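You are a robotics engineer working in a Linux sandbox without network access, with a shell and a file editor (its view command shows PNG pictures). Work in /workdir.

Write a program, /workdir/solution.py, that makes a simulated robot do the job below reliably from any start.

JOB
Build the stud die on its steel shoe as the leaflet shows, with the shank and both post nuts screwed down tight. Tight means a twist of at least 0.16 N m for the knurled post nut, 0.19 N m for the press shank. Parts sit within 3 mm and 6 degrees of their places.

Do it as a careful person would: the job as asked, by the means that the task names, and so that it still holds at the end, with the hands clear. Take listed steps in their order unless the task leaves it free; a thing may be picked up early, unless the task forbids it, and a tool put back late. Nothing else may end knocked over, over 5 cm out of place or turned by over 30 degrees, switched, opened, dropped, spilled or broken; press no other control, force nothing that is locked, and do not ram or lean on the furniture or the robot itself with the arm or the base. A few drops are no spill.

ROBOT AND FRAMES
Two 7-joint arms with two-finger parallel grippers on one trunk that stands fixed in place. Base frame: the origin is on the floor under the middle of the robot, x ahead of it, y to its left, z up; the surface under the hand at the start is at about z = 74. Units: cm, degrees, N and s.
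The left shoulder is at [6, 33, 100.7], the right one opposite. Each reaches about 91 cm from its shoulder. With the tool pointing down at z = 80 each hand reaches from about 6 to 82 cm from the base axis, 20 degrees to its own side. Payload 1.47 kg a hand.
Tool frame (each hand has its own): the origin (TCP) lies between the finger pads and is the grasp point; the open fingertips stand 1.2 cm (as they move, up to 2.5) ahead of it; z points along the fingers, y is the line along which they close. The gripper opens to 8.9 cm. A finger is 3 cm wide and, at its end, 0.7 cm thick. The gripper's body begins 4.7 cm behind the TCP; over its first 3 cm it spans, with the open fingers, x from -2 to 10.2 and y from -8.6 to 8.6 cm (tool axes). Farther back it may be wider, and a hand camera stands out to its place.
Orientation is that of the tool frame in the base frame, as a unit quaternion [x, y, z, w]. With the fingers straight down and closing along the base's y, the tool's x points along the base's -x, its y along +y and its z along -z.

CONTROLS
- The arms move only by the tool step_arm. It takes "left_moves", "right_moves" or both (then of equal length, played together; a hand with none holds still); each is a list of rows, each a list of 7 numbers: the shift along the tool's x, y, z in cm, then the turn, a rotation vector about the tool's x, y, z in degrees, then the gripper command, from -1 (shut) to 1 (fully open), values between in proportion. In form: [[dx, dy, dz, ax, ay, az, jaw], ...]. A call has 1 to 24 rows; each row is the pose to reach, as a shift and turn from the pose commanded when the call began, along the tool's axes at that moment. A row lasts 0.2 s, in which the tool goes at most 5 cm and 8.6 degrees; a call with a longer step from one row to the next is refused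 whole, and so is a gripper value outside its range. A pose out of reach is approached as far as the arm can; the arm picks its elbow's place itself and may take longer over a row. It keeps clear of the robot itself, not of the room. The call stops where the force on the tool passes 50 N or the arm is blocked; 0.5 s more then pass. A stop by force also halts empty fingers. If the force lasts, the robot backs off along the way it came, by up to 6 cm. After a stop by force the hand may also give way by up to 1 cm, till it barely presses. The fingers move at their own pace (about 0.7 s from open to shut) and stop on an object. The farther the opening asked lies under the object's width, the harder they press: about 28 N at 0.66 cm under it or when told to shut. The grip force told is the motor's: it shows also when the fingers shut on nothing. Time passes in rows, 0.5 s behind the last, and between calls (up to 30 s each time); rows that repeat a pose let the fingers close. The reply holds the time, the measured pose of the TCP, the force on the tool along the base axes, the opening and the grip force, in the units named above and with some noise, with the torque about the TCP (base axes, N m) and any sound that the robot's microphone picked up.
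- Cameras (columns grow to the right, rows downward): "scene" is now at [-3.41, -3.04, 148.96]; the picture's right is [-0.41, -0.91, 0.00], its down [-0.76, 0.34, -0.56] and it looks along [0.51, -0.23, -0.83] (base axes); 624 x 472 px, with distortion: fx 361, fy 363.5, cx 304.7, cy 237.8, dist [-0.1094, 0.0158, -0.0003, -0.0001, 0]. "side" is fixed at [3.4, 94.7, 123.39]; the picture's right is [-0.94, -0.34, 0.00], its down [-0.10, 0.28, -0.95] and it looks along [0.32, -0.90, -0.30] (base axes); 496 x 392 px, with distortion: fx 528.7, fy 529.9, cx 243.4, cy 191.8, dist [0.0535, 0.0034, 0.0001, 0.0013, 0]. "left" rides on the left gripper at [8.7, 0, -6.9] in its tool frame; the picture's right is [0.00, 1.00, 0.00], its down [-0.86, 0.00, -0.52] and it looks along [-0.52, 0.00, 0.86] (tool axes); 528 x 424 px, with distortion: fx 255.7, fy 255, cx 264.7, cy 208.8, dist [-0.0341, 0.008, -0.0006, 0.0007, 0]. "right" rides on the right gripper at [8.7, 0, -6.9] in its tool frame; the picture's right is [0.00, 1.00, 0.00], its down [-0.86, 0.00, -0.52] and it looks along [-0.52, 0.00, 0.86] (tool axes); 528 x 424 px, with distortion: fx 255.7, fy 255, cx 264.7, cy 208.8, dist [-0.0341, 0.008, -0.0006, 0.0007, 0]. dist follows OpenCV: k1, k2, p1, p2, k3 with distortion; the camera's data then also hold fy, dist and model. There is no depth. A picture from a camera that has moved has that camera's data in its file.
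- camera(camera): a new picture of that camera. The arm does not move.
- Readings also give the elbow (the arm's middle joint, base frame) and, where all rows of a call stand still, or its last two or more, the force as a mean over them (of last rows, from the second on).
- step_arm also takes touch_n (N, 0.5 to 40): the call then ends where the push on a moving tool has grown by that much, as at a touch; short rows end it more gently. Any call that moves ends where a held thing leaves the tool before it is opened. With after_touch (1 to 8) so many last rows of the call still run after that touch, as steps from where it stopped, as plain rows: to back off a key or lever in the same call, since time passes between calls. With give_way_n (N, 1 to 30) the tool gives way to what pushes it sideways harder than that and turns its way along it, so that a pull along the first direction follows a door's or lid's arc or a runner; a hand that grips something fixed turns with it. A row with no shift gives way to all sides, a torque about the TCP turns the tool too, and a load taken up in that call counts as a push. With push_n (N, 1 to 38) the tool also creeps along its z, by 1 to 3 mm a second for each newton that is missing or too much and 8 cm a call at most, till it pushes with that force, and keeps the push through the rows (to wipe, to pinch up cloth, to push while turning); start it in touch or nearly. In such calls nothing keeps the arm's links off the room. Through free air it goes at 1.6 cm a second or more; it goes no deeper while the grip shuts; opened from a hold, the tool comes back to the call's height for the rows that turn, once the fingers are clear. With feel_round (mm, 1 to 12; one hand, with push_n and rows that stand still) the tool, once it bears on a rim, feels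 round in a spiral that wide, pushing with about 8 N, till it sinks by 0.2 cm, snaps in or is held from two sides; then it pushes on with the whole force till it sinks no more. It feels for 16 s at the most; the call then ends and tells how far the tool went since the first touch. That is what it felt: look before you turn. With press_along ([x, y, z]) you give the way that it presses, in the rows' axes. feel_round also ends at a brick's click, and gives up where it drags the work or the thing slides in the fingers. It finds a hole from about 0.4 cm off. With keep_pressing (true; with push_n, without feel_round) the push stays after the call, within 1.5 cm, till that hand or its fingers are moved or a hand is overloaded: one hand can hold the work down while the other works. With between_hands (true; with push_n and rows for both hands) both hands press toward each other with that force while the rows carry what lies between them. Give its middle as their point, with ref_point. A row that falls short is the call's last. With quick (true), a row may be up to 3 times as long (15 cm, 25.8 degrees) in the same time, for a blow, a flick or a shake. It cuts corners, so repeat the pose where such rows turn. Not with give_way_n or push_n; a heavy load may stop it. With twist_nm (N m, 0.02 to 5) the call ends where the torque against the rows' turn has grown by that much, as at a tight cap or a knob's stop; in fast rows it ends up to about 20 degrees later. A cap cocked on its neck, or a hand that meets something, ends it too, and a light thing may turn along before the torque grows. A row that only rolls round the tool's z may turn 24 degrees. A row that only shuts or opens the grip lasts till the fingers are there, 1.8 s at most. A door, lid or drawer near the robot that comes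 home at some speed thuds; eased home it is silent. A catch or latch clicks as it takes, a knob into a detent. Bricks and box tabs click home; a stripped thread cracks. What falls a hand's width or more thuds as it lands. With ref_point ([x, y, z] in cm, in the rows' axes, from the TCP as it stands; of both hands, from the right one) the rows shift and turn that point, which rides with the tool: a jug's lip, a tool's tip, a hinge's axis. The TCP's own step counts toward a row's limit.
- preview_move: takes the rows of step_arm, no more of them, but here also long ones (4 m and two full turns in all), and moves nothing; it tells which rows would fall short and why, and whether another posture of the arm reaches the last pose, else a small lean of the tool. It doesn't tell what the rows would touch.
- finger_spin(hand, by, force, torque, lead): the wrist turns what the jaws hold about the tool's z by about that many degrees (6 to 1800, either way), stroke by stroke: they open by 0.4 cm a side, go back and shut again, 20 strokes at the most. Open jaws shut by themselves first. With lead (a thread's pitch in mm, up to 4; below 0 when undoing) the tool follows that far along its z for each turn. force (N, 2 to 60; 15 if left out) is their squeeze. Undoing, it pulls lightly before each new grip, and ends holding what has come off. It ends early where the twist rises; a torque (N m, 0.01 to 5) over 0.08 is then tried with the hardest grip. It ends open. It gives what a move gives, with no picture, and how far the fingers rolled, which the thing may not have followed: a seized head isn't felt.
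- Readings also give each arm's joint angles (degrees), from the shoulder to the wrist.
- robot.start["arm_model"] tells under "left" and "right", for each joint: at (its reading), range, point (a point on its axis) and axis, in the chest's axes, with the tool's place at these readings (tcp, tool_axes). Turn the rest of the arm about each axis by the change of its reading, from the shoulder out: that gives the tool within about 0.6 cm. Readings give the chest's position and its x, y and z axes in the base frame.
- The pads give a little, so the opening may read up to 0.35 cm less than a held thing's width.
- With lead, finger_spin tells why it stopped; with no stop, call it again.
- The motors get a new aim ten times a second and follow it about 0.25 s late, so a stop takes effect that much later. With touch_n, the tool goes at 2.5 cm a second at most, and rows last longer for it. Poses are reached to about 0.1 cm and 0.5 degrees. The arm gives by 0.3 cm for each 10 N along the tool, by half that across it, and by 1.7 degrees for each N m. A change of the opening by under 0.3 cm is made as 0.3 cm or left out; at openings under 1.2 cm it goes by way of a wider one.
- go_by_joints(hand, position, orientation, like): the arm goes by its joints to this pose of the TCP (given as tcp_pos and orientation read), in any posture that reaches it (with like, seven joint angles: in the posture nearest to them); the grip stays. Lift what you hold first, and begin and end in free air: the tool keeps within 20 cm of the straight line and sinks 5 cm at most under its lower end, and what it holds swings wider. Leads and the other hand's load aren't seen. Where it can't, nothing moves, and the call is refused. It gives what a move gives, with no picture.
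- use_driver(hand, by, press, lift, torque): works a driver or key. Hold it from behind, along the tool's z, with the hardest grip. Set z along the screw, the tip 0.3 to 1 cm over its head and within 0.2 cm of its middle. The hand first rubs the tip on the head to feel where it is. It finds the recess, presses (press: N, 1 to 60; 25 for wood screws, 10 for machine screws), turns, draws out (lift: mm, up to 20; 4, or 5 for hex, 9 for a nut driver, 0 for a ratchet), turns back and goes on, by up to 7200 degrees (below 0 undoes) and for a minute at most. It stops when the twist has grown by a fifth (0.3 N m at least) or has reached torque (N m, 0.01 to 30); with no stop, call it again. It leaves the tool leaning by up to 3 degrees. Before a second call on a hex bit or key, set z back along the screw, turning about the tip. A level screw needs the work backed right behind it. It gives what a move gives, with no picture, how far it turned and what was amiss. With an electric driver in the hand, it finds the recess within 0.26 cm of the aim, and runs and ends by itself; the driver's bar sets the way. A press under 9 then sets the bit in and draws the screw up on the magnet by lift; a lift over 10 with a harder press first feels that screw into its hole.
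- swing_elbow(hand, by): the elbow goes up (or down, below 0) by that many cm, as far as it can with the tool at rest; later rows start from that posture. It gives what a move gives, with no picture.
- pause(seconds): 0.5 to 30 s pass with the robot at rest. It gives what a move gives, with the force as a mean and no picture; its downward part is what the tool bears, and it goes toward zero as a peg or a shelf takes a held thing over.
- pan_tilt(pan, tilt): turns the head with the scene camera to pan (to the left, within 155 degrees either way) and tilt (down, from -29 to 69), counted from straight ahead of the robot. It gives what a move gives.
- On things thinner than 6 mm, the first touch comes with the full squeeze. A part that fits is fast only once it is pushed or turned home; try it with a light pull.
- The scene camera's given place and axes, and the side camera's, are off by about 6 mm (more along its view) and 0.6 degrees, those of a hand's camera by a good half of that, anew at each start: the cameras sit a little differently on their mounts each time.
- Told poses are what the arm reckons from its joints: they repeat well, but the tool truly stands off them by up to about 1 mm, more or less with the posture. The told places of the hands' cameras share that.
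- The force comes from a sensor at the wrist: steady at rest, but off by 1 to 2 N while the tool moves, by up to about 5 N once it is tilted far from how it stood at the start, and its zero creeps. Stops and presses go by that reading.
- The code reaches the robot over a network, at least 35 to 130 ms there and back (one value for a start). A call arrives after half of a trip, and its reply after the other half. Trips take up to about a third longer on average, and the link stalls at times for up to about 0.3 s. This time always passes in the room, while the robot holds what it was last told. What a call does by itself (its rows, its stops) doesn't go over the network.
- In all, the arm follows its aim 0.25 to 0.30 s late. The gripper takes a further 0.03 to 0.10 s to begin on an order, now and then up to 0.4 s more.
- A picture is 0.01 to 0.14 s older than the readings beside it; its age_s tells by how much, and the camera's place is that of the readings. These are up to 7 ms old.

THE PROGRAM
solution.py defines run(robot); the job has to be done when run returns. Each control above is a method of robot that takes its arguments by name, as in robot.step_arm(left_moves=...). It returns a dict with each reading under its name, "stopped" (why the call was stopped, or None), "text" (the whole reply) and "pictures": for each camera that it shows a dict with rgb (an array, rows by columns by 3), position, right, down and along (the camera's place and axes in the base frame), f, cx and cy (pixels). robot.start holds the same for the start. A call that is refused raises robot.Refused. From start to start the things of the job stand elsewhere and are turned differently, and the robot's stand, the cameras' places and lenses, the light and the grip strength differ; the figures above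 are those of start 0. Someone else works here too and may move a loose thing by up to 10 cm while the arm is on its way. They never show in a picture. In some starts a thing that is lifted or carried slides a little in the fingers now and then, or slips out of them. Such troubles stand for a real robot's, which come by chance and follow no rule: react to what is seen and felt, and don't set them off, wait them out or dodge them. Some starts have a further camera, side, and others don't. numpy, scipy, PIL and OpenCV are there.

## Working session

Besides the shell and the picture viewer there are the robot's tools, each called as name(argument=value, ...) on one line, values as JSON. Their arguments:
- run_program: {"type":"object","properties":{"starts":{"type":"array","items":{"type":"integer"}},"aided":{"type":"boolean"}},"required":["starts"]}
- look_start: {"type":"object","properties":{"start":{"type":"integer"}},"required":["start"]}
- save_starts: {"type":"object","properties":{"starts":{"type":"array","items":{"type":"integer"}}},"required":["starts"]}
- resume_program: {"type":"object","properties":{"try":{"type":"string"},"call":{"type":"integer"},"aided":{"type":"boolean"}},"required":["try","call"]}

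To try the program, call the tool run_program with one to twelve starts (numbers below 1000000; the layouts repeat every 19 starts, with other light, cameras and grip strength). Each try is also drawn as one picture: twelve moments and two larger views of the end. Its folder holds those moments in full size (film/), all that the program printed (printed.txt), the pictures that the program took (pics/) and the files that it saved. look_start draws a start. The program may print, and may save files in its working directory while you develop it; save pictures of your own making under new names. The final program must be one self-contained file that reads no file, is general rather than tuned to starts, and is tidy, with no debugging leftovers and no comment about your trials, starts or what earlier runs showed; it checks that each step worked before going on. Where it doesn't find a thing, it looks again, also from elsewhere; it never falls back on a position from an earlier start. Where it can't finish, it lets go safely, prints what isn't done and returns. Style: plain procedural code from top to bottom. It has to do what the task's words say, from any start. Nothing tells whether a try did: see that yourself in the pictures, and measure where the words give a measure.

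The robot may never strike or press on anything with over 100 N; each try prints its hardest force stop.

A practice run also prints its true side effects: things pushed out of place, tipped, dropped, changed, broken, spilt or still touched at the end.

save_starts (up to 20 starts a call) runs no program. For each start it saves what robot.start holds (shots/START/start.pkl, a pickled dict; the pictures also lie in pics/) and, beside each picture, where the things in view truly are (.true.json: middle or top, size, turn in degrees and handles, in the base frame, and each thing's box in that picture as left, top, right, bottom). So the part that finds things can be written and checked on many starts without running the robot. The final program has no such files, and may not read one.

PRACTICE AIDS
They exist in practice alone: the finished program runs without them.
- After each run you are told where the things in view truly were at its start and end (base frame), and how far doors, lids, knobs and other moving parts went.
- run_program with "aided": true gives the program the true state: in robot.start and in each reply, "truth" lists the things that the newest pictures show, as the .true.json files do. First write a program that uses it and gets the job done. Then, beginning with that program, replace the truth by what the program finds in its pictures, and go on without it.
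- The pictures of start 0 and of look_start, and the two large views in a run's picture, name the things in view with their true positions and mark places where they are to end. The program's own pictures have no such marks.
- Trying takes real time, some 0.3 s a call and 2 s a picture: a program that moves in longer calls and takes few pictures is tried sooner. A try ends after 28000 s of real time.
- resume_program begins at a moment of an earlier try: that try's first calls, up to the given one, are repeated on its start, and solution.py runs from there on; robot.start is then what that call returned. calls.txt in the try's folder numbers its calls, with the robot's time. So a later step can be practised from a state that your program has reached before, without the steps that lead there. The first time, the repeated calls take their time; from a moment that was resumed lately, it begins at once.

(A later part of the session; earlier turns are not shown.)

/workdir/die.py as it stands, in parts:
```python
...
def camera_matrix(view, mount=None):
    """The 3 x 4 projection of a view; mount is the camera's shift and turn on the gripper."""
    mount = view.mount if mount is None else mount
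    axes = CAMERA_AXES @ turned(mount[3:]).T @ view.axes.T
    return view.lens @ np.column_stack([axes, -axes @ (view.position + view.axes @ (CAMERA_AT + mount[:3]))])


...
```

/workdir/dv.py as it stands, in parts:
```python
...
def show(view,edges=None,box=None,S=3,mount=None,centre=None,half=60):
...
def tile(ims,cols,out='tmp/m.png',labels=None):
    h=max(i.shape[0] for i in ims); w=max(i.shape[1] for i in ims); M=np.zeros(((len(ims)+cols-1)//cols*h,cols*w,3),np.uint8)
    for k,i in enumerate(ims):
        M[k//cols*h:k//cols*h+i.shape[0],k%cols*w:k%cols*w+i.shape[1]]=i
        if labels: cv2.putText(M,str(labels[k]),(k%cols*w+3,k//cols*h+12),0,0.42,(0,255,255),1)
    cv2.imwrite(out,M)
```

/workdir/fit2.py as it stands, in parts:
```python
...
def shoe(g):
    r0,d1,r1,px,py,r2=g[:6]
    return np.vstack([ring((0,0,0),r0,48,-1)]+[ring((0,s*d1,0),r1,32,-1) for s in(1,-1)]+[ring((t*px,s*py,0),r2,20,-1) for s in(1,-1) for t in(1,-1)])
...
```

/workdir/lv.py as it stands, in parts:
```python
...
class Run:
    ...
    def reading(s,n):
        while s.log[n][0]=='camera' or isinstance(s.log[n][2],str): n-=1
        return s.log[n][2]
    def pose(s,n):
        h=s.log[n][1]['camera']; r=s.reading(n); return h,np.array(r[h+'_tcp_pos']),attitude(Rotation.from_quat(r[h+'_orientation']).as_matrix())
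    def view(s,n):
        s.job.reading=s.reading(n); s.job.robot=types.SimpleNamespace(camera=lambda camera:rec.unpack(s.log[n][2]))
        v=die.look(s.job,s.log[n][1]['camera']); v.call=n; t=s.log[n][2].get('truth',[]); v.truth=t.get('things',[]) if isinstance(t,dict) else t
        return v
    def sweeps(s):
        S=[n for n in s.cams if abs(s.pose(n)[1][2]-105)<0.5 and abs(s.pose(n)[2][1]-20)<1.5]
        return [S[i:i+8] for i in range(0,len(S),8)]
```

```bash
cd /workdir; cat rec.py inject.py lv.py t24.py kin.py ed.py dv.py; ls; ls runs 2>/dev/null | tail -30
```

```text
import pickle, cv2, numpy as np, traceback
CODE=open('/workdir/die.py').read()
def pack(r):
    r=dict(r); r['pictures']={k:{**p,'rgb':cv2.imencode('.png',p['rgb'])[1]} for k,p in (r.get('pictures') or {}).items()}; return r
def unpack(r):
    r=dict(r); r['pictures']={k:{**p,'rgb':cv2.imdecode(p['rgb'],1)} for k,p in r['pictures'].items()}; return r
class Refused(Exception): pass
class End(BaseException): pass
class Tape:
    """records calls to a live robot; first replays `old` (a log) for `upto` calls"""
    def __init__(s,robot=None,old=None,upto=None):
        s.robot=robot; s.old=pickle.load(open(old,'rb')) if old else None
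        s.upto=0 if not old else (len(s.old)-1 if upto is None else upto)
        s.log=[s.old[0]] if old else [('start',{},pack(robot.start))]
        s.start=unpack(s.log[0][2]); s.Refused=robot.Refused if robot else Refused
    def __getattr__(s,name):
        def call(**kw):
            n=len(s.log)
            if n<=s.upto:
                nm,k,r=s.old[n]
                if nm!=name: raise End(f'replay diverged at call {n}: {nm} vs {name}')
                s.log.append(s.old[n])
                if isinstance(r,str): raise s.Refused(r)
                return unpack(r)
            if s.robot is None: raise End('end of tape')
            try: r=getattr(s.robot,name)(**kw)
            except s.Refused as e: s.log.append((name,kw,str(e))); raise
            s.log.append((name,kw,pack(r))); return r
        return call
def play(robot,fn,old=None,upto=None):
    t=Tape(robot,old,upto)
    import contextlib
    f=open('out.txt','w',buffering=1)
    try:
        with contextlib.redirect_stdout(f): fn(t)
    except Exception: traceback.print_exc(file=f)
    finally: f.close(); print(' / '.join(l.strip()[:90] for l in open('out.txt') if 'looking again' in l or l.startswith(('DONE','die.','Not fitted','The die','Stopping')) or 'Error' in l or 'Refused' in l)[:500]); pickle.dump(t.log,open('log.pkl','wb')); open('code.txt','w').write(CODE); pass
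"""dev: opens the jaws now and then while a part is held, to exercise the recovery; logs seat inspections"""
import numpy as np, copy, die
P=0.25; STATS=True; KINDS=None
class Dropper:
    def __init__(s,tape):
        s.t=tape; s.rng=np.random.default_rng(int(abs(tape.start['right_tcp_pos'][0]*1e2+tape.start['left_tcp_pos'][1]*1e4))+SEED); s.grip=None; s.count={}
    def __getattr__(s,n): return getattr(s.t,n)
    def step_arm(s,**kw):
        job=die.JOB; key=[k for k in kw if k.endswith('_moves')][0]; rows=kw[key]
        if job.held is not None and rows[0][6]==-1:
            kind=job.held.part.kind
            if job.held is not s.grip:
                s.grip=job.held; s.rows=None
                if s.rng.random()<P and s.count.get(kind,0)<2 and not job.held.part.stray and (KINDS is None or kind in KINDS): s.rows=int(s.rng.integers(5,38))
            if s.rows is not None:
                if s.rows<len(rows):
                    last=rows[s.rows][:6]; jaw=(die.SHAPES[kind].width+0.6)/4.44-1
                    r=s.t.step_arm(**{key:rows[:s.rows+1]+[last+[-1]]*1+[last+[jaw]]*4+[last+[-1]]*3}) if s.rows<15 else (s.t.step_arm(**{key:rows[:s.rows+1]}),s.t.step_arm(**{key:[[0]*6+[jaw]]*4+[[0]*6+[-1]]*3}))[1]
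                    s.rows=None; s.count[kind]=s.count.get(kind,0)+1
                    print('INJECT',kind,r[key[:-6]+'_tcp_pos'],r[key[:-6]+'_grip_width']); r=dict(r)
                    if r[key[:-6]+'_grip_width']<0.5: r['text']+=' left the tool'
                    return r
                s.rows-=len(rows)
        return s.t.step_arm(**kw)
SEED=0
def truth(job,kind,n=30):
    T={}
    for nm,k,r in job.robot.log[-n:]:
        if nm=='camera':
            t=r.get('truth',[]); t=t.get('things',[]) if isinstance(t,dict) else t
            for x in t:
                if x['name']==kind: T[tuple(x['centre'])]=x['tilt']
    return T
def hook(job):
    again=die.survey_again
    def survey_again(job,attempt):
        again(job,attempt); print('  truth',truth(job,seat.kind))
    die.survey_again=survey_again
    def stats(seat):
        if not STATS: return
        c=copy.copy(seat); parts=list(job.parts); c.part=None
        try: die.rise(job,job.working,die.tcp(job,job.working)[2]+4); die.inspect_seat(job,c)
        except die.Trouble as e: print('stats',e)
        job.parts=parts
    for seat in job.seats:
        print(seat.kind, job.reading["time"], "call", len(job.robot.log) - 1)
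        if seat.along<=0 and seat.across<=0: print('EMPTY',end=''); stats(seat)
        die.fill(job,seat)
        if seat.along<=0 and seat.across<=0: print('HOME',end=''); stats(seat)
    die.park(job,job.working)
def run(tape):
    die.HOOK=hook; die.run(Dropper(tape))
"""views of a run without replaying the program: lv.views(run, calls)"""
import pickle,numpy as np,types,rec,die
from dv import *
class Run:
    def __init__(s,run):
        s.log=pickle.load(open(f'runs/{run}/log.pkl','rb')); s.out=open(f'runs/{run}/out.txt').read().split('\n')
        s.job=Record(mount={},wood={h:np.log([.7,.5,.3]) for h in HANDS},shoe_for={})
        for h in HANDS:
            n=np.array([l for l in s.out if l.startswith('cal '+h)][-1].split('[')[1].split(']')[0].split(),float)
            s.job.mount[h]=n[:6]; s.job.shoe_for[h]=Record(position=at_height(n[6:8],TABLE),yaw=n[11])
        s.shoe=s.job.shoe_for['right']; s.cams=[n for n,c in enumerate(s.log) if c[0]=='camera']
    def reading(s,n):
        while s.log[n][0]=='camera' or isinstance(s.log[n][2],str): n-=1
        return s.log[n][2]
    def pose(s,n):
        h=s.log[n][1]['camera']; r=s.reading(n); return h,np.array(r[h+'_tcp_pos']),attitude(Rotation.from_quat(r[h+'_orientation']).as_matrix())
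    def view(s,n):
        s.job.reading=s.reading(n); s.job.robot=types.SimpleNamespace(camera=lambda camera:rec.unpack(s.log[n][2]))
        v=die.look(s.job,s.log[n][1]['camera']); v.call=n; t=s.log[n][2].get('truth',[]); v.truth=t.get('things',[]) if isinstance(t,dict) else t
        return v
    def sweeps(s):
        S=[n for n in s.cams if abs(s.pose(n)[1][2]-105)<0.5 and abs(s.pose(n)[2][1]-20)<1.5]
        return [S[i:i+8] for i in range(0,len(S),8)]
from lv import *
ims=[]
for run,k in (('021_start78',1),('021_start80',1)):
    R=Run(run); S=R.sweeps(); A=[R.view(n) for n in S[0]]; B=[R.view(n) for n in S[k]]
    for a in A[:2]+A[4:6]:
        b=min(B,key=lambda b:np.linalg.norm(a.position-b.position)+99*(a.hand!=b.hand)); print(a.position-b.position)
        c=R.shoe.position+[0,0,3]
        ia,ib=show(a,centre=c,S=2,half=80),show(b,centre=c,S=2,half=80)
        ims+=[ib,np.clip(cv2.absdiff(ia,ib).astype(int)*4,0,255).astype(np.uint8)]
tile(ims,4)
import numpy as np,pickle,glob,cv2
from scipy.spatial.transform import Rotation as R
def rod(v): return cv2.Rodrigues(np.asarray(v,float))[0]
class Arm:
    def __init__(s,m):
        s.at=np.array(m['at']); s.p=np.array(m['point'])+[0,0,100.7]; s.a=np.array(m['axis']); s.tcp=np.array(m['tcp'])+[0,0,100.7]; s.ax=np.array(m['tool_axes']).T; s.range=np.array(m['range'])
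    def fk(s,q):
        Rm=np.eye(3); t=np.zeros(3); P=[];A=[]
        for i in range(7):
            p=Rm@s.p[i]+t; a=Rm@s.a[i]; P.append(p);A.append(a)
            r=rod(a/np.linalg.norm(a)*np.radians(q[i]-s.at[i])); Rm=r@Rm; t=r@(t-p)+p
        return Rm@s.tcp+t,Rm@s.ax,np.array(P),np.array(A)
    def step(s,q,pos,ax,W=np.ones(7),n=3):
        for _ in range(n):
            p,r,P,A=s.fk(q); e=np.r_[(pos-p)/100,R.from_matrix(ax@r.T).as_rotvec()]
            J=np.vstack([np.cross(A,(p-P)/100).T,A.T])*W
            q=q+np.degrees(W*(J.T@np.linalg.solve(J@J.T+1e-6*np.eye(6),e)))
        return q
def slim(run):
    import os
    f='tmp/slim_'+run+'.pkl'
    if not os.path.exists(f):
        log=pickle.load(open(f'runs/{run}/log.pkl','rb'))
        pickle.dump([(n,k,r if isinstance(r,str) else {a:b for a,b in r.items() if a!='pictures'}) for n,k,r in log],open(f,'wb'))
    return pickle.load(open(f,'rb'))
def moves(log):
    last=log[0][2]
    for n,(nm,k,r) in enumerate(log[1:],1):
        if isinstance(r,str) or nm=='camera': continue
        if nm=='step_arm':
            h='left' if 'left_moves' in k else 'right'
            p0=np.array(last[h+'_tcp_pos']); a0=R.from_quat(last[h+'_orientation']).as_matrix()
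            yield n,h,last,r,[(p0+a0@np.array(x[:3]),a0@rod(np.radians(x[3:6]))) for x in k[h+'_moves']]
        last=r
def sub(f,a,b):
    f='/workdir/src/'+f+'.py'; s=open(f).read(); assert s.count(a)==1,(f,a,s.count(a)); open(f,'w').write(s.replace(a,b))
def fn(f,name,text):
    """replace top-level def name (up to next top-level thing)"""
    import re
    f='/workdir/src/'+f+'.py'; s=open(f).read(); i=s.index('def '+name+'(')
    m=re.search(r'\n\n\n(?=\S)',s[i:]); k=i+m.start() if m else len(s.rstrip('\n'))
    open(f,'w').write(s[:i]+text.strip('\n')+s[k:] if text.strip() else s[:i]+s[k:].lstrip('\n'))
import pickle,numpy as np,cv2
from die import *
np.set_printoptions(suppress=True,linewidth=200,precision=3)
def J(s): return pickle.load(open(f'tmp/job{s}.pkl','rb'))
def show(view,edges=None,box=None,S=3,mount=None,centre=None,half=60):
    im=(np.clip(view.image*1.25,0,1)**0.65*255).astype(np.uint8)[:,:,::-1]
    if centre is not None:
        u=project(view,np.array([centre],float))[0].astype(int); box=(u[0]-half,u[1]-half,u[0]+half,u[1]+half)
    x0,y0,x1,y1=box or (0,0,528,424)
    im=cv2.warpAffine(np.ascontiguousarray(im),np.array([[S,0,(.5-x0)*S-.5],[0,S,(.5-y0)*S-.5]]),(int((x1-x0)*S),int((y1-y0)*S)),flags=cv2.INTER_CUBIC)
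    if edges is not None:
        for u in project(view,edges[:,:3],mount):
            if np.abs(u).max()<3000: cv2.circle(im,tuple(np.round((u-[x0,y0]+.5)*S-.5).astype(int).tolist()),1,(0,255,0),-1)
    return im
def tile(ims,cols,out='tmp/m.png',labels=None):
    h=max(i.shape[0] for i in ims); w=max(i.shape[1] for i in ims); M=np.zeros(((len(ims)+cols-1)//cols*h,cols*w,3),np.uint8)
    for k,i in enumerate(ims):
        M[k//cols*h:k//cols*h+i.shape[0],k%cols*w:k%cols*w+i.shape[1]]=i
        if labels: cv2.putText(M,str(labels[k]),(k%cols*w+3,k//cols*h+12),0,0.42,(0,255,255),1)
    cv2.imwrite(out,M)
__pycache__
ba.py
build.sh
die.py
dv.py
e1.py
e2.py
e3.py
e4.py
ed.py
fit2.py
hs.py
inject.py
kin.py
lib.py
lv.py
mont.py
pics
rec.py
rp.py
runs
sc.py
scatter.py
shots
solution.py
src
start0
t1.py
t10.py
t11.py
t12.py
t13.py
t14.py
t15.py
t16.py
t17.py
t18.py
t19.py
t2.py
t20.py
t21.py
t22.py
t23.py
t24.py
t3.py
t4.py
t5.py
t6.py
t7.py
t8.py
t9.py
tmp
017_start11
018_start0
019_start39
019_start40
019_start41
019_start42
019_start43
019_start44
019_start45
019_start46
019_start47
019_start48
019_start52
019_start53
020_start57
020_start59
020_start61
020_start63
020_start66
020_start70
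021_start76
021_start77
021_start78
021_start79
021_start80
021_start81
021_start82
021_start83
021_start84
021_start85
```

View /workdir/start0/pics/000_scene.png

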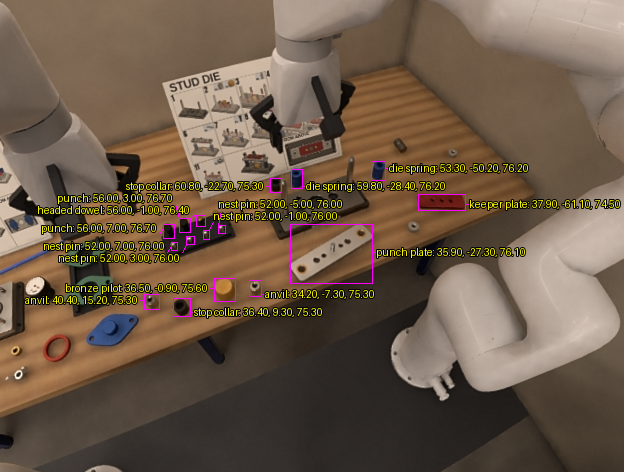

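```bash
cd /workdir && cat > t25.py <<'E'
from lv import *
for s in range(76,86):
    R=Run(f'021_start{s}'); S=R.sweeps(); print('==',s,'shoe',R.shoe.position.round(1),round(R.shoe.yaw),'calls',len(R.log),'time',R.reading(len(R.log)-1)['time'],'sweeps',[x[0] for x in S][:9])
    k=0
    for l in R.out:
        if l.startswith(('INJECT','TROUBLE','  truth')) or 'looking again' in l:
            if k<11: print('   ',l.strip()[:170])
            k+=1
E
python t25.py
```

```text
== 76 shoe [ 50. -30.  74.] 90 calls 690 time 1866.0 sweeps [18, 87, 121, 186, 313]
    INJECT anvil [40.35, 14.77, 84.7] 0.0
    the part slipped out of the fingers; looking again
    TROUBLE at call 76 151.7 [40.35 14.77 84.7 ] 0.0
    truth {(50.0, -25.4, 76.6): 0, (40.3, 14.9, 75.3): 0}
    the anvil was not gripped; looking again
    TROUBLE at call 110 211.2 [40.23 14.46 78.06] 3.67
    truth {(50.0, -25.4, 76.6): 0, (45.3, 10.6, 75.3): 0}
    INJECT bronze pilot [42.51, -13.89, 95.01] 0.0
    the part slipped out of the fingers; looking again
    TROUBLE at call 175 341.9 [ 42.51 -13.89  95.01] 0.0
    truth {(43.2, -15.6, 75.6): 0}
== 77 shoe [ 50.  -19.9  74. ] 90 calls 580 time 1703.7 sweeps [18]
    INJECT bronze pilot [49.92, -19.87, 82.45] 0.0
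    the part slipped out of the fingers; looking again
    TROUBLE at call 107 228.3 [ 49.92 -19.87  82.45] 0.0
    INJECT headed dowel [50.09, -17.52, 93.33] 0.0
    the part slipped out of the fingers; looking again
    TROUBLE at call 432 932.0 [ 50.09 -17.52  93.33] 0.0
== 78 shoe [ 55.  -29.9  74. ] 90 calls 399 time 704.2 sweeps [18, 64, 89, 122, 151, 181, 206, 238, 267]
    the part slipped out of the fingers; looking again
    TROUBLE at call 53 112.4 [ 54.68 -25.64  82.57] 0.0
    truth {(48.4, 0.1, 75.3): 0, (55.2, -25.4, 77.3): 69}
    the anvil cannot be reached; looking again
    TROUBLE at call 79 151.4 [ 42.     9.37 104.97] 8.88
    truth {(48.4, 0.1, 75.3): 0, (55.2, -25.4, 77.3): 69}
    the anvil was not gripped; looking again
    TROUBLE at call 111 212.8 [64.54 21.02 77.39] 3.69
    truth {(48.4, 0.1, 75.3): 0, (55.2, -25.4, 77.3): 69}
    the anvil is not where it was; looking again
    TROUBLE at call 140 262.2 [ 55.02 -27.81  87.69] 3.72
== 79 shoe [ 54.9 -20.   74. ] 90 calls 397 time 701.6 sweeps [18, 62, 95, 120, 146, 171, 203, 235, 267]
    the part slipped out of the fingers; looking again
    TROUBLE at call 51 105.2 [ 52.91 -13.54  95.06] 0.0
    truth {(52.7, 3.5, 75.1): 90, (75.0, 4.6, 75.3): 0}
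    the anvil was not gripped; looking again
    TROUBLE at call 83 159.1 [51.03  5.9  77.11] 3.09
    truth {(53.0, 2.4, 75.1): 90, (75.0, 4.6, 75.3): 0}
    the anvil cannot be reached; looking again
    TROUBLE at call 110 203.6 [ 45.72  10.92 105.02] 8.88
    truth {(53.0, 2.4, 75.1): 90, (75.0, 4.6, 75.3): 0}
    the anvil cannot be reached; looking again
    TROUBLE at call 135 244.8 [ 38.37 -60.07 104.95] 8.88
== 80 shoe [ 45. -15.  74.] 90 calls 536 time 996.6 sweeps [18, 218, 248, 277, 310, 339, 368, 397, 429]
    INJECT nest pin [47.96, -18.77, 82.14] 0.0
    the part slipped out of the fingers; looking again
    TROUBLE at call 187 380.2 [ 47.96 -18.77  82.14] 0.0
    INJECT nest pin [48.11, -18.75, 81.98] 0.0
    the part slipped out of the fingers; looking again
    TROUBLE at call 207 422.8 [ 48.11 -18.75  81.98] 0.0
    truth {(48.4, -18.5, 80.0): 13, (41.9, -18.8, 77.0): 0, (48.1, -11.1, 77.0): 0, (41.9, -11.2, 77.0): 0, (47.3, -19.0, 77.5): 47}
    the nest pin is not where it was; looking again
    TROUBLE at call 237 477.2 [44.28 35.76 85.48] 2.52
    truth {(47.3, -19.0, 77.5): 47, (41.9, -18.8, 77.0): 0, (48.1, -11.1, 77.0): 0, (41.9, -11.2, 77.0): 0}
    the nest pin is not where it was; looking again
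== 81 shoe [ 55.  -14.9  74. ] 90 calls 988 time 1850.2 sweeps [18, 188, 325, 650, 678, 706, 738, 767, 796]
    INJECT anvil [54.89, -18.96, 81.3] 0.0
    the part slipped out of the fingers; looking again
    TROUBLE at call 77 152.4 [ 54.89 -18.96  81.3 ] 0.0
    the part slipped out of the fingers; looking again
    TROUBLE at call 78 153.4 [ 54.85 -19.06  84.94] 0.0
    the anvil does not go home; looking again
    TROUBLE at call 169 280.8 [ 54.92 -19.3   82.55] 2.34
    the anvil is not where it was; looking again
    TROUBLE at call 177 298.1 [ 55.6  -35.87  85.05] 3.67
    truth {(58.3, -36.3, 75.3): 0, (55.0, -10.4, 76.6): 0}
    INJECT nest pin [51.06, -10.83, 82.06] 0.0
== 82 shoe [ 55. -25.  74.] 90 calls 991 time 2404.0 sweeps [18, 55, 598, 643, 675, 707, 822, 852, 922]
    the anvil was not gripped; looking again
    TROUBLE at call 51 108.4 [ 70.44 -11.27  78.1 ] 3.67
    truth {(55.2, -10.3, 75.3): 0, (70.8, -11.1, 75.3): 0, (69.5, -20.7, 75.3): 0}
    INJECT bronze pilot [55.19, -25.03, 81.91] 0.0
    the part slipped out of the fingers; looking again
    TROUBLE at call 145 295.1 [ 55.19 -25.03  81.91] 0.0
    the part slipped out of the fingers; looking again
    TROUBLE at call 146 296.1 [ 54.9  -25.08  85.25] 0.0
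    the bronze pilot is not seen at its seat; looking again
    TROUBLE at call 194 370.1 [ 54.74 -25.08  85.97] 4.97
    the bronze pilot is not seen at its seat; looking again
== 83 shoe [50.  -9.9 74. ] 90 calls 779 time 1549.8 sweeps [18, 431, 530, 552, 573, 598, 620, 641, 662]
    INJECT stop collar [49.97, -1.18, 92.99] 0.0
    the part slipped out of the fingers; looking again
    TROUBLE at call 208 435.9 [49.97 -1.18 92.99] 0.0
    INJECT punch [49.95, -5.3, 97.92] 0.0
    the part slipped out of the fingers; looking again
    TROUBLE at call 341 755.7 [49.95 -5.3  97.92] 0.0
    INJECT headed dowel [53.73, 12.98, 97.05] 0.0
    the part slipped out of the fingers; looking again
    TROUBLE at call 420 935.6 [53.73 12.98 97.05] 0.0
    truth {(56.0, 19.0, 76.4): 0}
    the shank is not where it was; looking again
== 84 shoe [ 45. -30.  74.] 90 calls 404 time 732.5 sweeps [18, 63, 97, 122, 148, 182, 216, 246, 279]
    the part slipped out of the fingers; looking again
    TROUBLE at call 52 109.4 [40.61  8.78 93.46] 0.0
    truth {(29.1, -23.7, 75.3): 0, (40.1, 5.8, 75.1): 90}
    the part slipped out of the fingers; looking again
    TROUBLE at call 86 172.1 [ 39.9  -10.87  82.62] 0.0
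    truth {(29.1, -23.7, 75.3): 0, (43.4, -5.9, 75.1): 90}
    the anvil cannot be reached; looking again
    TROUBLE at call 112 212.6 [ 36.74   2.29 104.99] 8.88
    truth {(29.1, -23.7, 75.3): 0, (43.4, -5.9, 75.1): 90}
    the anvil cannot be reached; looking again
    TROUBLE at call 137 255.3 [ 29.74 -68.95 105.03] 8.83
== 85 shoe [ 65. -10.  74.] 90 calls 753 time 2015.8 sweeps [18, 219, 418, 469, 635]
    INJECT nest pin [49.96, 3.0, 78.5] 1.17
    INJECT nest pin [66.18, 19.28, 95.99] 0.0
    the part slipped out of the fingers; looking again
    TROUBLE at call 195 412.9 [66.18 19.28 95.99] 0.0
    the nest pin is not where it was; looking again
    TROUBLE at call 208 442.5 [ 68.81 -13.57  86.81] 1.85
    truth {(55.9, 12.5, 74.6): 90, (68.1, -6.2, 77.0): 0, (61.9, -13.8, 77.0): 0, (61.9, -6.2, 77.0): 0}
    INJECT punch plate [53.25, -12.4, 92.0] 0.0
    the part slipped out of the fingers; looking again
    TROUBLE at call 407 875.5 [ 53.25 -12.4   92.  ] 0.0
    truth {(53.2, -12.4, 76.1): 0}
```

```bash
cd /workdir && cat sc.py scatter.py | head -80; nproc; free -g
```

```text
"""loads scatter runs: job (after first survey), first views, second sweep views, close views, truth"""
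import pickle,numpy as np,io,contextlib,ast,os,types,re
import rec,die
from dv import *
STARTS=(57,59,61,63,66,70)
def load(s):
    f=f'tmp/sc{s}.pkl'
    if not os.path.exists(f):
        old=types.ModuleType('old'); exec(open(f'runs/020_start{s}/code.txt').read(),old.__dict__)
        old.VIEWS=[]; old.HOOK=lambda job:None
        with contextlib.redirect_stdout(io.StringIO()): old.run(rec.Tape(None,f'runs/020_start{s}/log.pkl'))
        job=old.JOB; log=pickle.load(open(f'runs/020_start{s}/log.pkl','rb'))
        first=[v for v in old.VIEWS if abs(np.degrees(np.arccos(-v.axes[2,2]))-20)<3][-8:]
        L=open(f'runs/020_start{s}/out.txt').read().split('\n'); n0=int([l for l in L if l.startswith('SWEEP')][0].split()[1])
        truth=[]
        for l in L:
            if l.startswith('{'): truth.append(ast.literal_eval(l))
            if l.startswith('close'): truth[-1]['close']=int(l.split()[1])
        views={}
        for n in range(n0,len(log)):
            nm,k,r=log[n]
            if nm=='camera':
                job.robot=types.SimpleNamespace(camera=lambda camera:rec.unpack(r)); views[n]=old.look(job,k['camera'])
            elif not isinstance(r,str): job.reading=r
        second=list(views.values())[:8]
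        for t in truth: t['view']=views.get(t.get('close'))
        job.robot=None; job.reading=None
        def small(v):
            v.image=v.image.astype(np.float16); v.layers=v.layers.astype(np.float16)
        for v in first+list(views.values()): small(v)
        pickle.dump((job,first,second,truth),open(f,'wb'))
    job,first,second,truth=pickle.load(open(f,'rb'))
    for v in first+second+[t['view'] for t in truth if t['view']]: v.image=v.image.astype(np.float32); v.layers=v.layers.astype(np.float32)
    return job,first,second,truth
if __name__=='__main__':
    ims={}
    for s in STARTS:
        job,first,second,truth=load(s)
        for t in truth:
            if t['view']: ims.setdefault(t['name'],[]).append((show(t['view'],centre=t['centre'],S=2,half=45),f"{s} {t['yaw']:.0f} {t['tilt']}"))
    A=[x for k in ims for x in (ims[k]+[(np.zeros((180,180,3),np.uint8),'')]*8)[:8]]
    tile([a for a,b in A],8,labels=[b for a,b in A]); print({k:len(v) for k,v in ims.items()})
"""dev: drops parts on the table/shoe/rack, then sweeps and takes close looks (aided)"""
import numpy as np, pickle, die
from die import *
def hook(job):
    rng=np.random.default_rng(int(abs(job.mount['right'][0])*1e5))
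    order=['anvil','anvil','bronze pilot','nest pin','nest pin','nest pin','stop collar','stop collar','die spring','die spring','punch','punch','headed dowel','headed dowel']
    for n,kind in enumerate(order):
        try:
            parts=[p for p in job.parts if p.kind==kind and not getattr(p,'dropped',0)]
            ways=sorted((w for p in parts for w in ways_to_take(job,p)),key=lambda w:w.cost)
            way=ways[0]; part=way.grip.part; hand=way.hand; part.dropped=1
            take(job,way)
            spots=free_spots(job,part,job.shoe.position+[rng.uniform(-15,10),rng.uniform(-25,25),0])
            spot=spots[0]+[0,0,rng.uniform(2,5)]
            if n in (1,4,11) and rng.random()<0.5: spot=own_point(job.shoe,rng.uniform(-2,2),rng.uniform(-4,4),TABLE+8)
            tilt=rng.uniform(25,50); yaw=bearing(hand,spot)-180+rng.uniform(-60,60)
            travel(job,hand,spot+[0,0,5],yaw,tilt)
            job.opening[hand]=7.0
            try: follow(job,hand,[job.aim[hand]]*4)
            except Trouble: pass
            job.held=None; part.position=at_height(spot,TABLE); part.lying=False
            print('dropped',kind,spot,tilt,yaw)
            lift(job,hand,6)
        except (Trouble,IndexError) as e: print('skip',kind,e); job.held=None; rise(job,job.working,HIGH)
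    print('SWEEP',len(job.robot.log))
    truth={}
    for hand in HANDS:
        sweep(job,hand)
    for nm,k,r in job.robot.log[-20:]:
        for t in r.get('truth',[]) if not isinstance(r.get('truth'),dict) else r['truth'].get('things',[]): truth[(t['name'],tuple(np.round(t['centre'])))]=t
    call_on(job,'right'); job.opening['right']=4.5
    for t in truth.values():
        print(t)
        if t['tilt']>20 and distance(t['centre'],SHOULDER['right'])<66 and t['centre'][2]>73:
            try:
                p=np.array(t['centre'],float); yaw=bearing('right',p)-180+rng.uniform(-90,90)
                travel(job,'right',p+[0,0,8.5],yaw,0); look(job,'right'); print('close',len(job.robot.log)-1)
            except Trouble as e: print(e)
2
               total        used        free      shared  buff/cache   available
Mem:               3           0           2           0           0           3
Swap:              0           0           0
```

```bash
cd /workdir && cat > t26.py <<'E'
from lv import *
import sys
def novelty(new,old):
    a,b=(v.layers[...,:3] for v in (new,old))
    both=(new.free*old.free)>0
    b=b+np.median((a-b)[both],0)
    # align
    k=np.ones((3,3),np.uint8)
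    d=np.maximum(np.maximum(a-cv2.dilate(b,k),cv2.erode(b,k)-a),0)
    D=np.linalg.norm(d,axis=2)
    def grad(x): return np.sqrt(sum((cv2.Sobel(x,-1,*o,scale=1/8)**2).sum(2) for o in ((1,0),(0,1))))
    G=np.maximum(grad(a)-1.3*cv2.dilate(grad(b),k),0)
    return D*both,G*both
if __name__=='__main__':
    ims=[]
    run,k,idx=sys.argv[1],int(sys.argv[2]),[int(x) for x in sys.argv[3:]]
    R=Run(run); S=R.sweeps(); A=[R.view(n) for n in S[0]]; B=[R.view(n) for n in S[k]]
    for i in idx:
        a=A[i]; b=min(B,key=lambda b:np.linalg.norm(a.position-b.position)+99*(a.hand!=b.hand)); print(a.position-b.position, Rotation.from_matrix(a.axes.T@b.axes).as_rotvec(degrees=True))
        D,G=novelty(b,a)
        ims+=[show(b,S=1),np.dstack([np.clip(D*500,0,255)]*3).astype(np.uint8),np.dstack([np.clip(G*2000,0,255)]*3).astype(np.uint8)]
    tile(ims,3)
E
python t26.py 021_start85 1 0 4 5
```

```text
[-4.56 -7.05 -0.02] [ 1.86  -0.003 -5.446]
[-4.58  8.08  0.13] [-1.424  0.153  3.892]
[-1.11  6.05  0.09] [-1.308  0.106  3.768]
```

View /workdir/tmp/m.png

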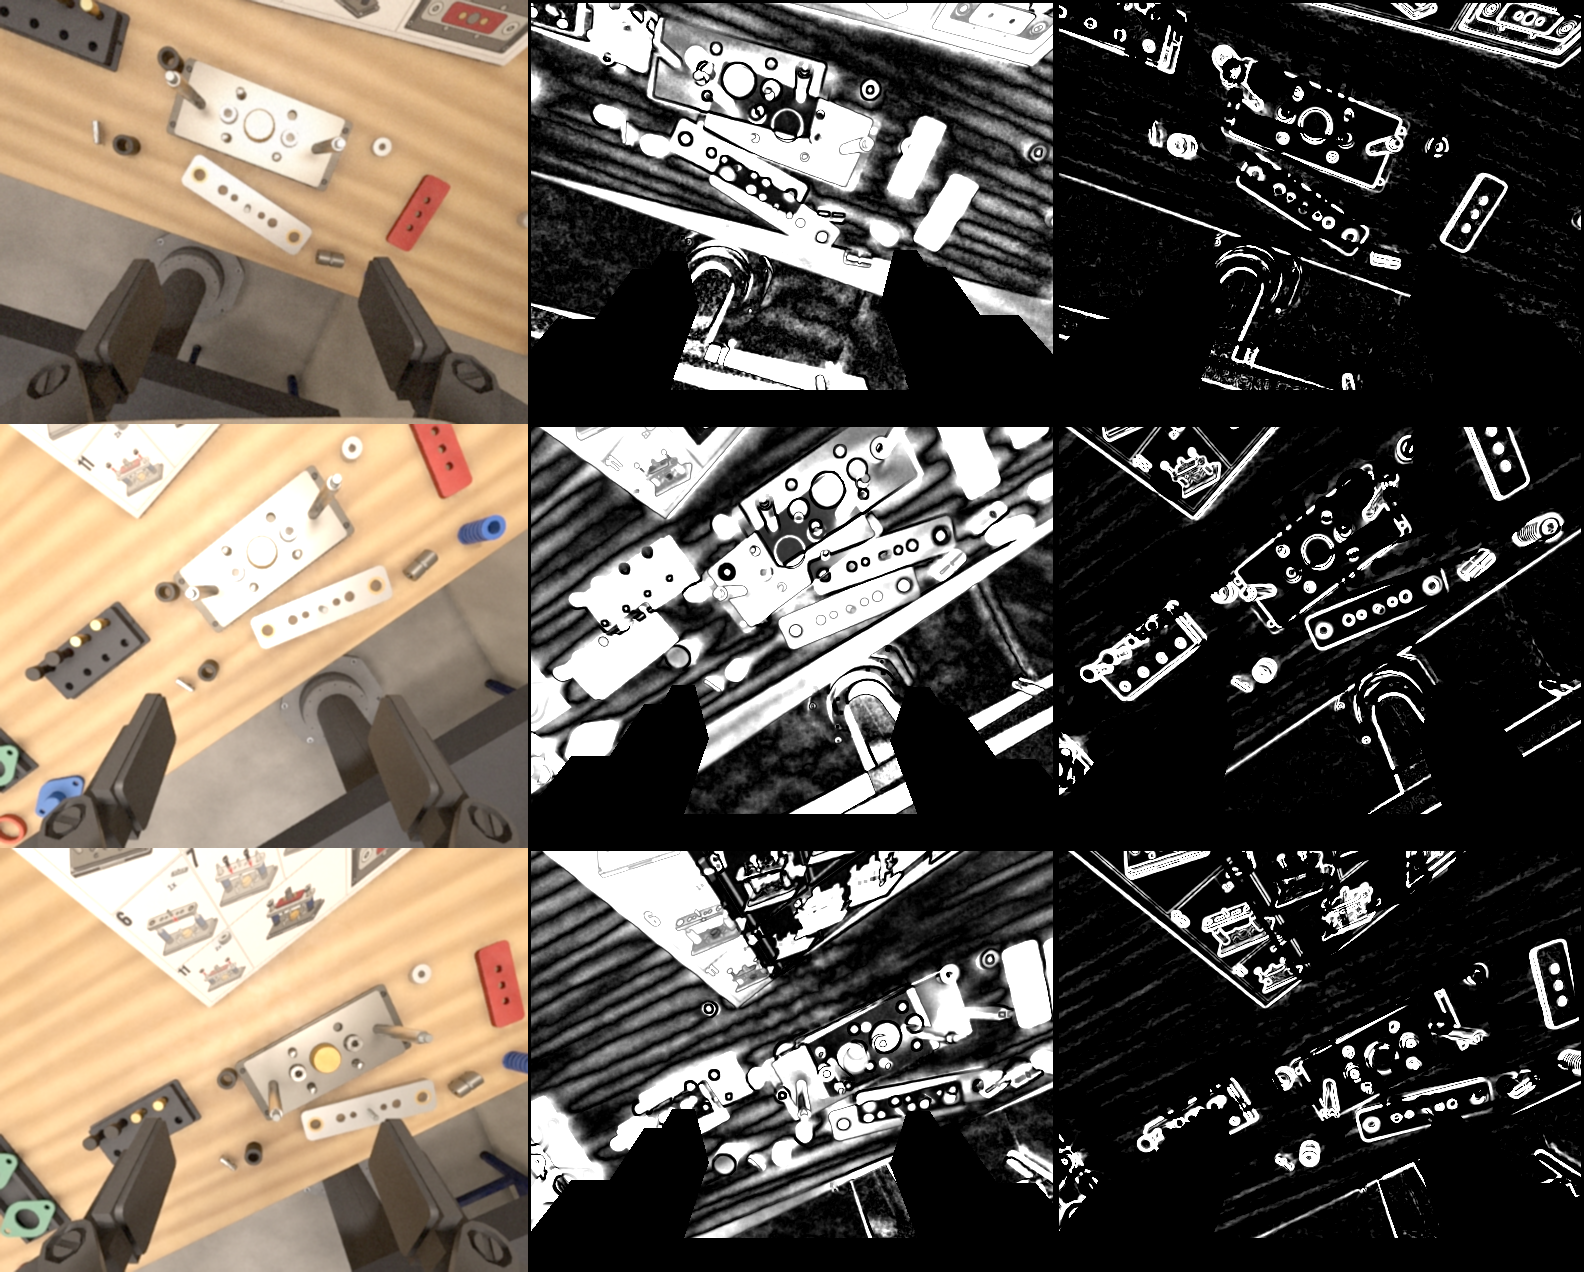

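```bash
cd /workdir && cat > t27.py <<'E'
from lv import *
cases=[]
for s in range(76,86):
    R=Run(f'021_start{s}'); S=R.sweeps(); P0=[R.pose(n) for n in S[0]]
    seats=[(l.rsplit(' ',3)[0],int(l.split()[-1])) for l in R.out if ' call ' in l and not l.startswith('TROUBLE')]
    out=[]
    for k,sw in enumerate(S[1:],1):
        if len(sw)<8: continue
        d=max(min(np.linalg.norm(R.pose(n)[1]-p[1])+99*(R.pose(n)[0]!=p[0]) for p in P0) for n in sw)
        if d<0.5 and len(out)<5:
            i=sum(c<sw[0] for _,c in seats)-1
            out.append((k,sw[0],i,seats[i][0]))
    print(s,out); cases+=[(s,)+o for o in out]
pickle.dump(cases,open('tmp/cases.pkl','wb'))
E
python t27.py
```

```text
76 [(1, 87, 1, 'anvil'), (3, 186, 2, 'bronze pilot'), (4, 313, 7, 'stop collar')]
77 []
78 [(1, 64, 0, 'anvil'), (4, 151, 0, 'anvil'), (7, 238, 0, 'anvil'), (10, 323, 0, 'anvil')]
79 [(4, 146, 0, 'anvil')]
80 []
81 []
82 [(1, 55, 0, 'anvil'), (2, 598, 15, 'headed dowel'), (8, 922, 18, 'post nut')]
83 []
84 [(1, 63, 0, 'anvil'), (4, 148, 0, 'anvil'), (7, 246, 0, 'anvil'), (10, 333, 0, 'anvil')]
85 []
```

```bash
cd /workdir && sed -i 's/if d<0.5 and len(out)<5/if d<1.5 and len(out)<5/; s/out.append((k,sw\[0\],i,seats\[i\]\[0\]))/out.append((k,sw[0],i,seats[i][0],round(d,1)))/' t27.py && python t27.py && cat > t26.py <<'E'
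from lv import *
import sys
def novelty(new,old):
    plane=np.array([[1,0,0],[0,1,0],[0,0,TABLE+1.5],[0,0,1]])
    H=camera_matrix(old)@plane@np.linalg.inv(camera_matrix(new)@plane)
    w=lambda x:cv2.warpPerspective(x,H,x.shape[1::-1],flags=cv2.INTER_LINEAR|cv2.WARP_INVERSE_MAP)
    a,b=new.layers[...,:3],w(old.layers)[...,:3]
    both=cv2.erode(new.free*w(old.free),np.ones((5,5)))>0
    b=b+np.median((a-b)[both],0)
    k=np.ones((3,3),np.uint8)
    d=np.maximum(np.maximum(a-cv2.dilate(b,k),cv2.erode(b,k)-a),0)
    D=np.linalg.norm(d,axis=2)
    def grad(x): return np.sqrt(sum((cv2.Sobel(x,-1,*o,scale=1/8)**2).sum(2) for o in ((1,0),(0,1))))
    G=np.maximum(grad(a)-1.3*cv2.dilate(grad(b),k),0)
    return D*both,G*both
if __name__=='__main__':
    ims=[]
    for arg in sys.argv[1:]:
        s,k,i=map(int,arg.split(','))
        R=Run(f'021_start{s}'); S=R.sweeps(); a=R.view(S[0][i]); n=min(S[k],key=lambda n:np.linalg.norm(a.position-R.pose(n)[1])+99*(a.hand!=R.pose(n)[0])); b=R.view(n)
        print(a.position-b.position, Rotation.from_matrix(a.axes.T@b.axes).as_rotvec(degrees=True))
        D,G=novelty(b,a)
        ims+=[x[:330,40:490] for x in (show(b,S=1),np.dstack([np.clip(D*500,0,255)]*3).astype(np.uint8),np.dstack([np.clip(G*3000,0,255)]*3).astype(np.uint8))]
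    tile(ims,3)
E
python t26.py 80,1,0 82,2,4 82,8,0
```

```text
76 [(1, 87, 1, 'anvil', np.float64(0.4)), (3, 186, 2, 'bronze pilot', np.float64(0.3)), (4, 313, 7, 'stop collar', np.float64(0.3))]
77 []
78 [(1, 64, 0, 'anvil', np.float64(0.2)), (4, 151, 0, 'anvil', np.float64(0.2)), (7, 238, 0, 'anvil', np.float64(0.2)), (10, 323, 0, 'anvil', np.float64(0.3))]
79 [(1, 62, 0, 'anvil', np.float64(0.5)), (4, 146, 0, 'anvil', np.float64(0.5)), (7, 235, 0, 'anvil', np.float64(0.6)), (10, 326, 0, 'anvil', np.float64(0.6))]
80 [(3, 277, 6, 'nest pin', np.float64(0.5)), (6, 368, 6, 'nest pin', np.float64(0.5)), (9, 457, 6, 'nest pin', np.float64(0.5))]
81 [(1, 188, 1, 'anvil', np.float64(0.8)), (2, 325, 6, 'nest pin', np.float64(0.8)), (3, 650, 15, 'headed dowel', np.float64(0.8)), (6, 738, 15, 'headed dowel', np.float64(0.8)), (9, 825, 15, 'headed dowel', np.float64(0.8))]
82 [(1, 55, 0, 'anvil', np.float64(0.5)), (2, 598, 15, 'headed dowel', np.float64(0.5)), (5, 707, 15, 'headed dowel', np.float64(0.5)), (6, 822, 17, 'shank', np.float64(0.5)), (8, 922, 18, 'post nut', np.float64(0.5))]
83 [(1, 431, 15, 'headed dowel', np.float64(0.6)), (2, 530, 17, 'shank', np.float64(0.6)), (5, 598, 17, 'shank', np.float64(0.6)), (8, 662, 17, 'shank', np.float64(0.6)), (11, 723, 17, 'shank', np.float64(0.6))]
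84 [(1, 63, 0, 'anvil', np.float64(0.3)), (4, 148, 0, 'anvil', np.float64(0.2)), (7, 246, 0, 'anvil', np.float64(0.3)), (10, 333, 0, 'anvil', np.float64(0.2))]
85 [(2, 418, 11, 'punch plate', np.float64(0.6)), (3, 469, 12, 'punch', np.float64(0.6)), (4, 635, 17, 'shank', np.float64(0.6))]
[-3.89 -6.84 -0.02] [ 3.58  -0.033 -9.521]
[ 0.23 -0.43  0.08] [ 0.013 -0.13  -0.065]
[ 0.04 -0.36  0.06] [ 0.133  0.05  -0.336]
```

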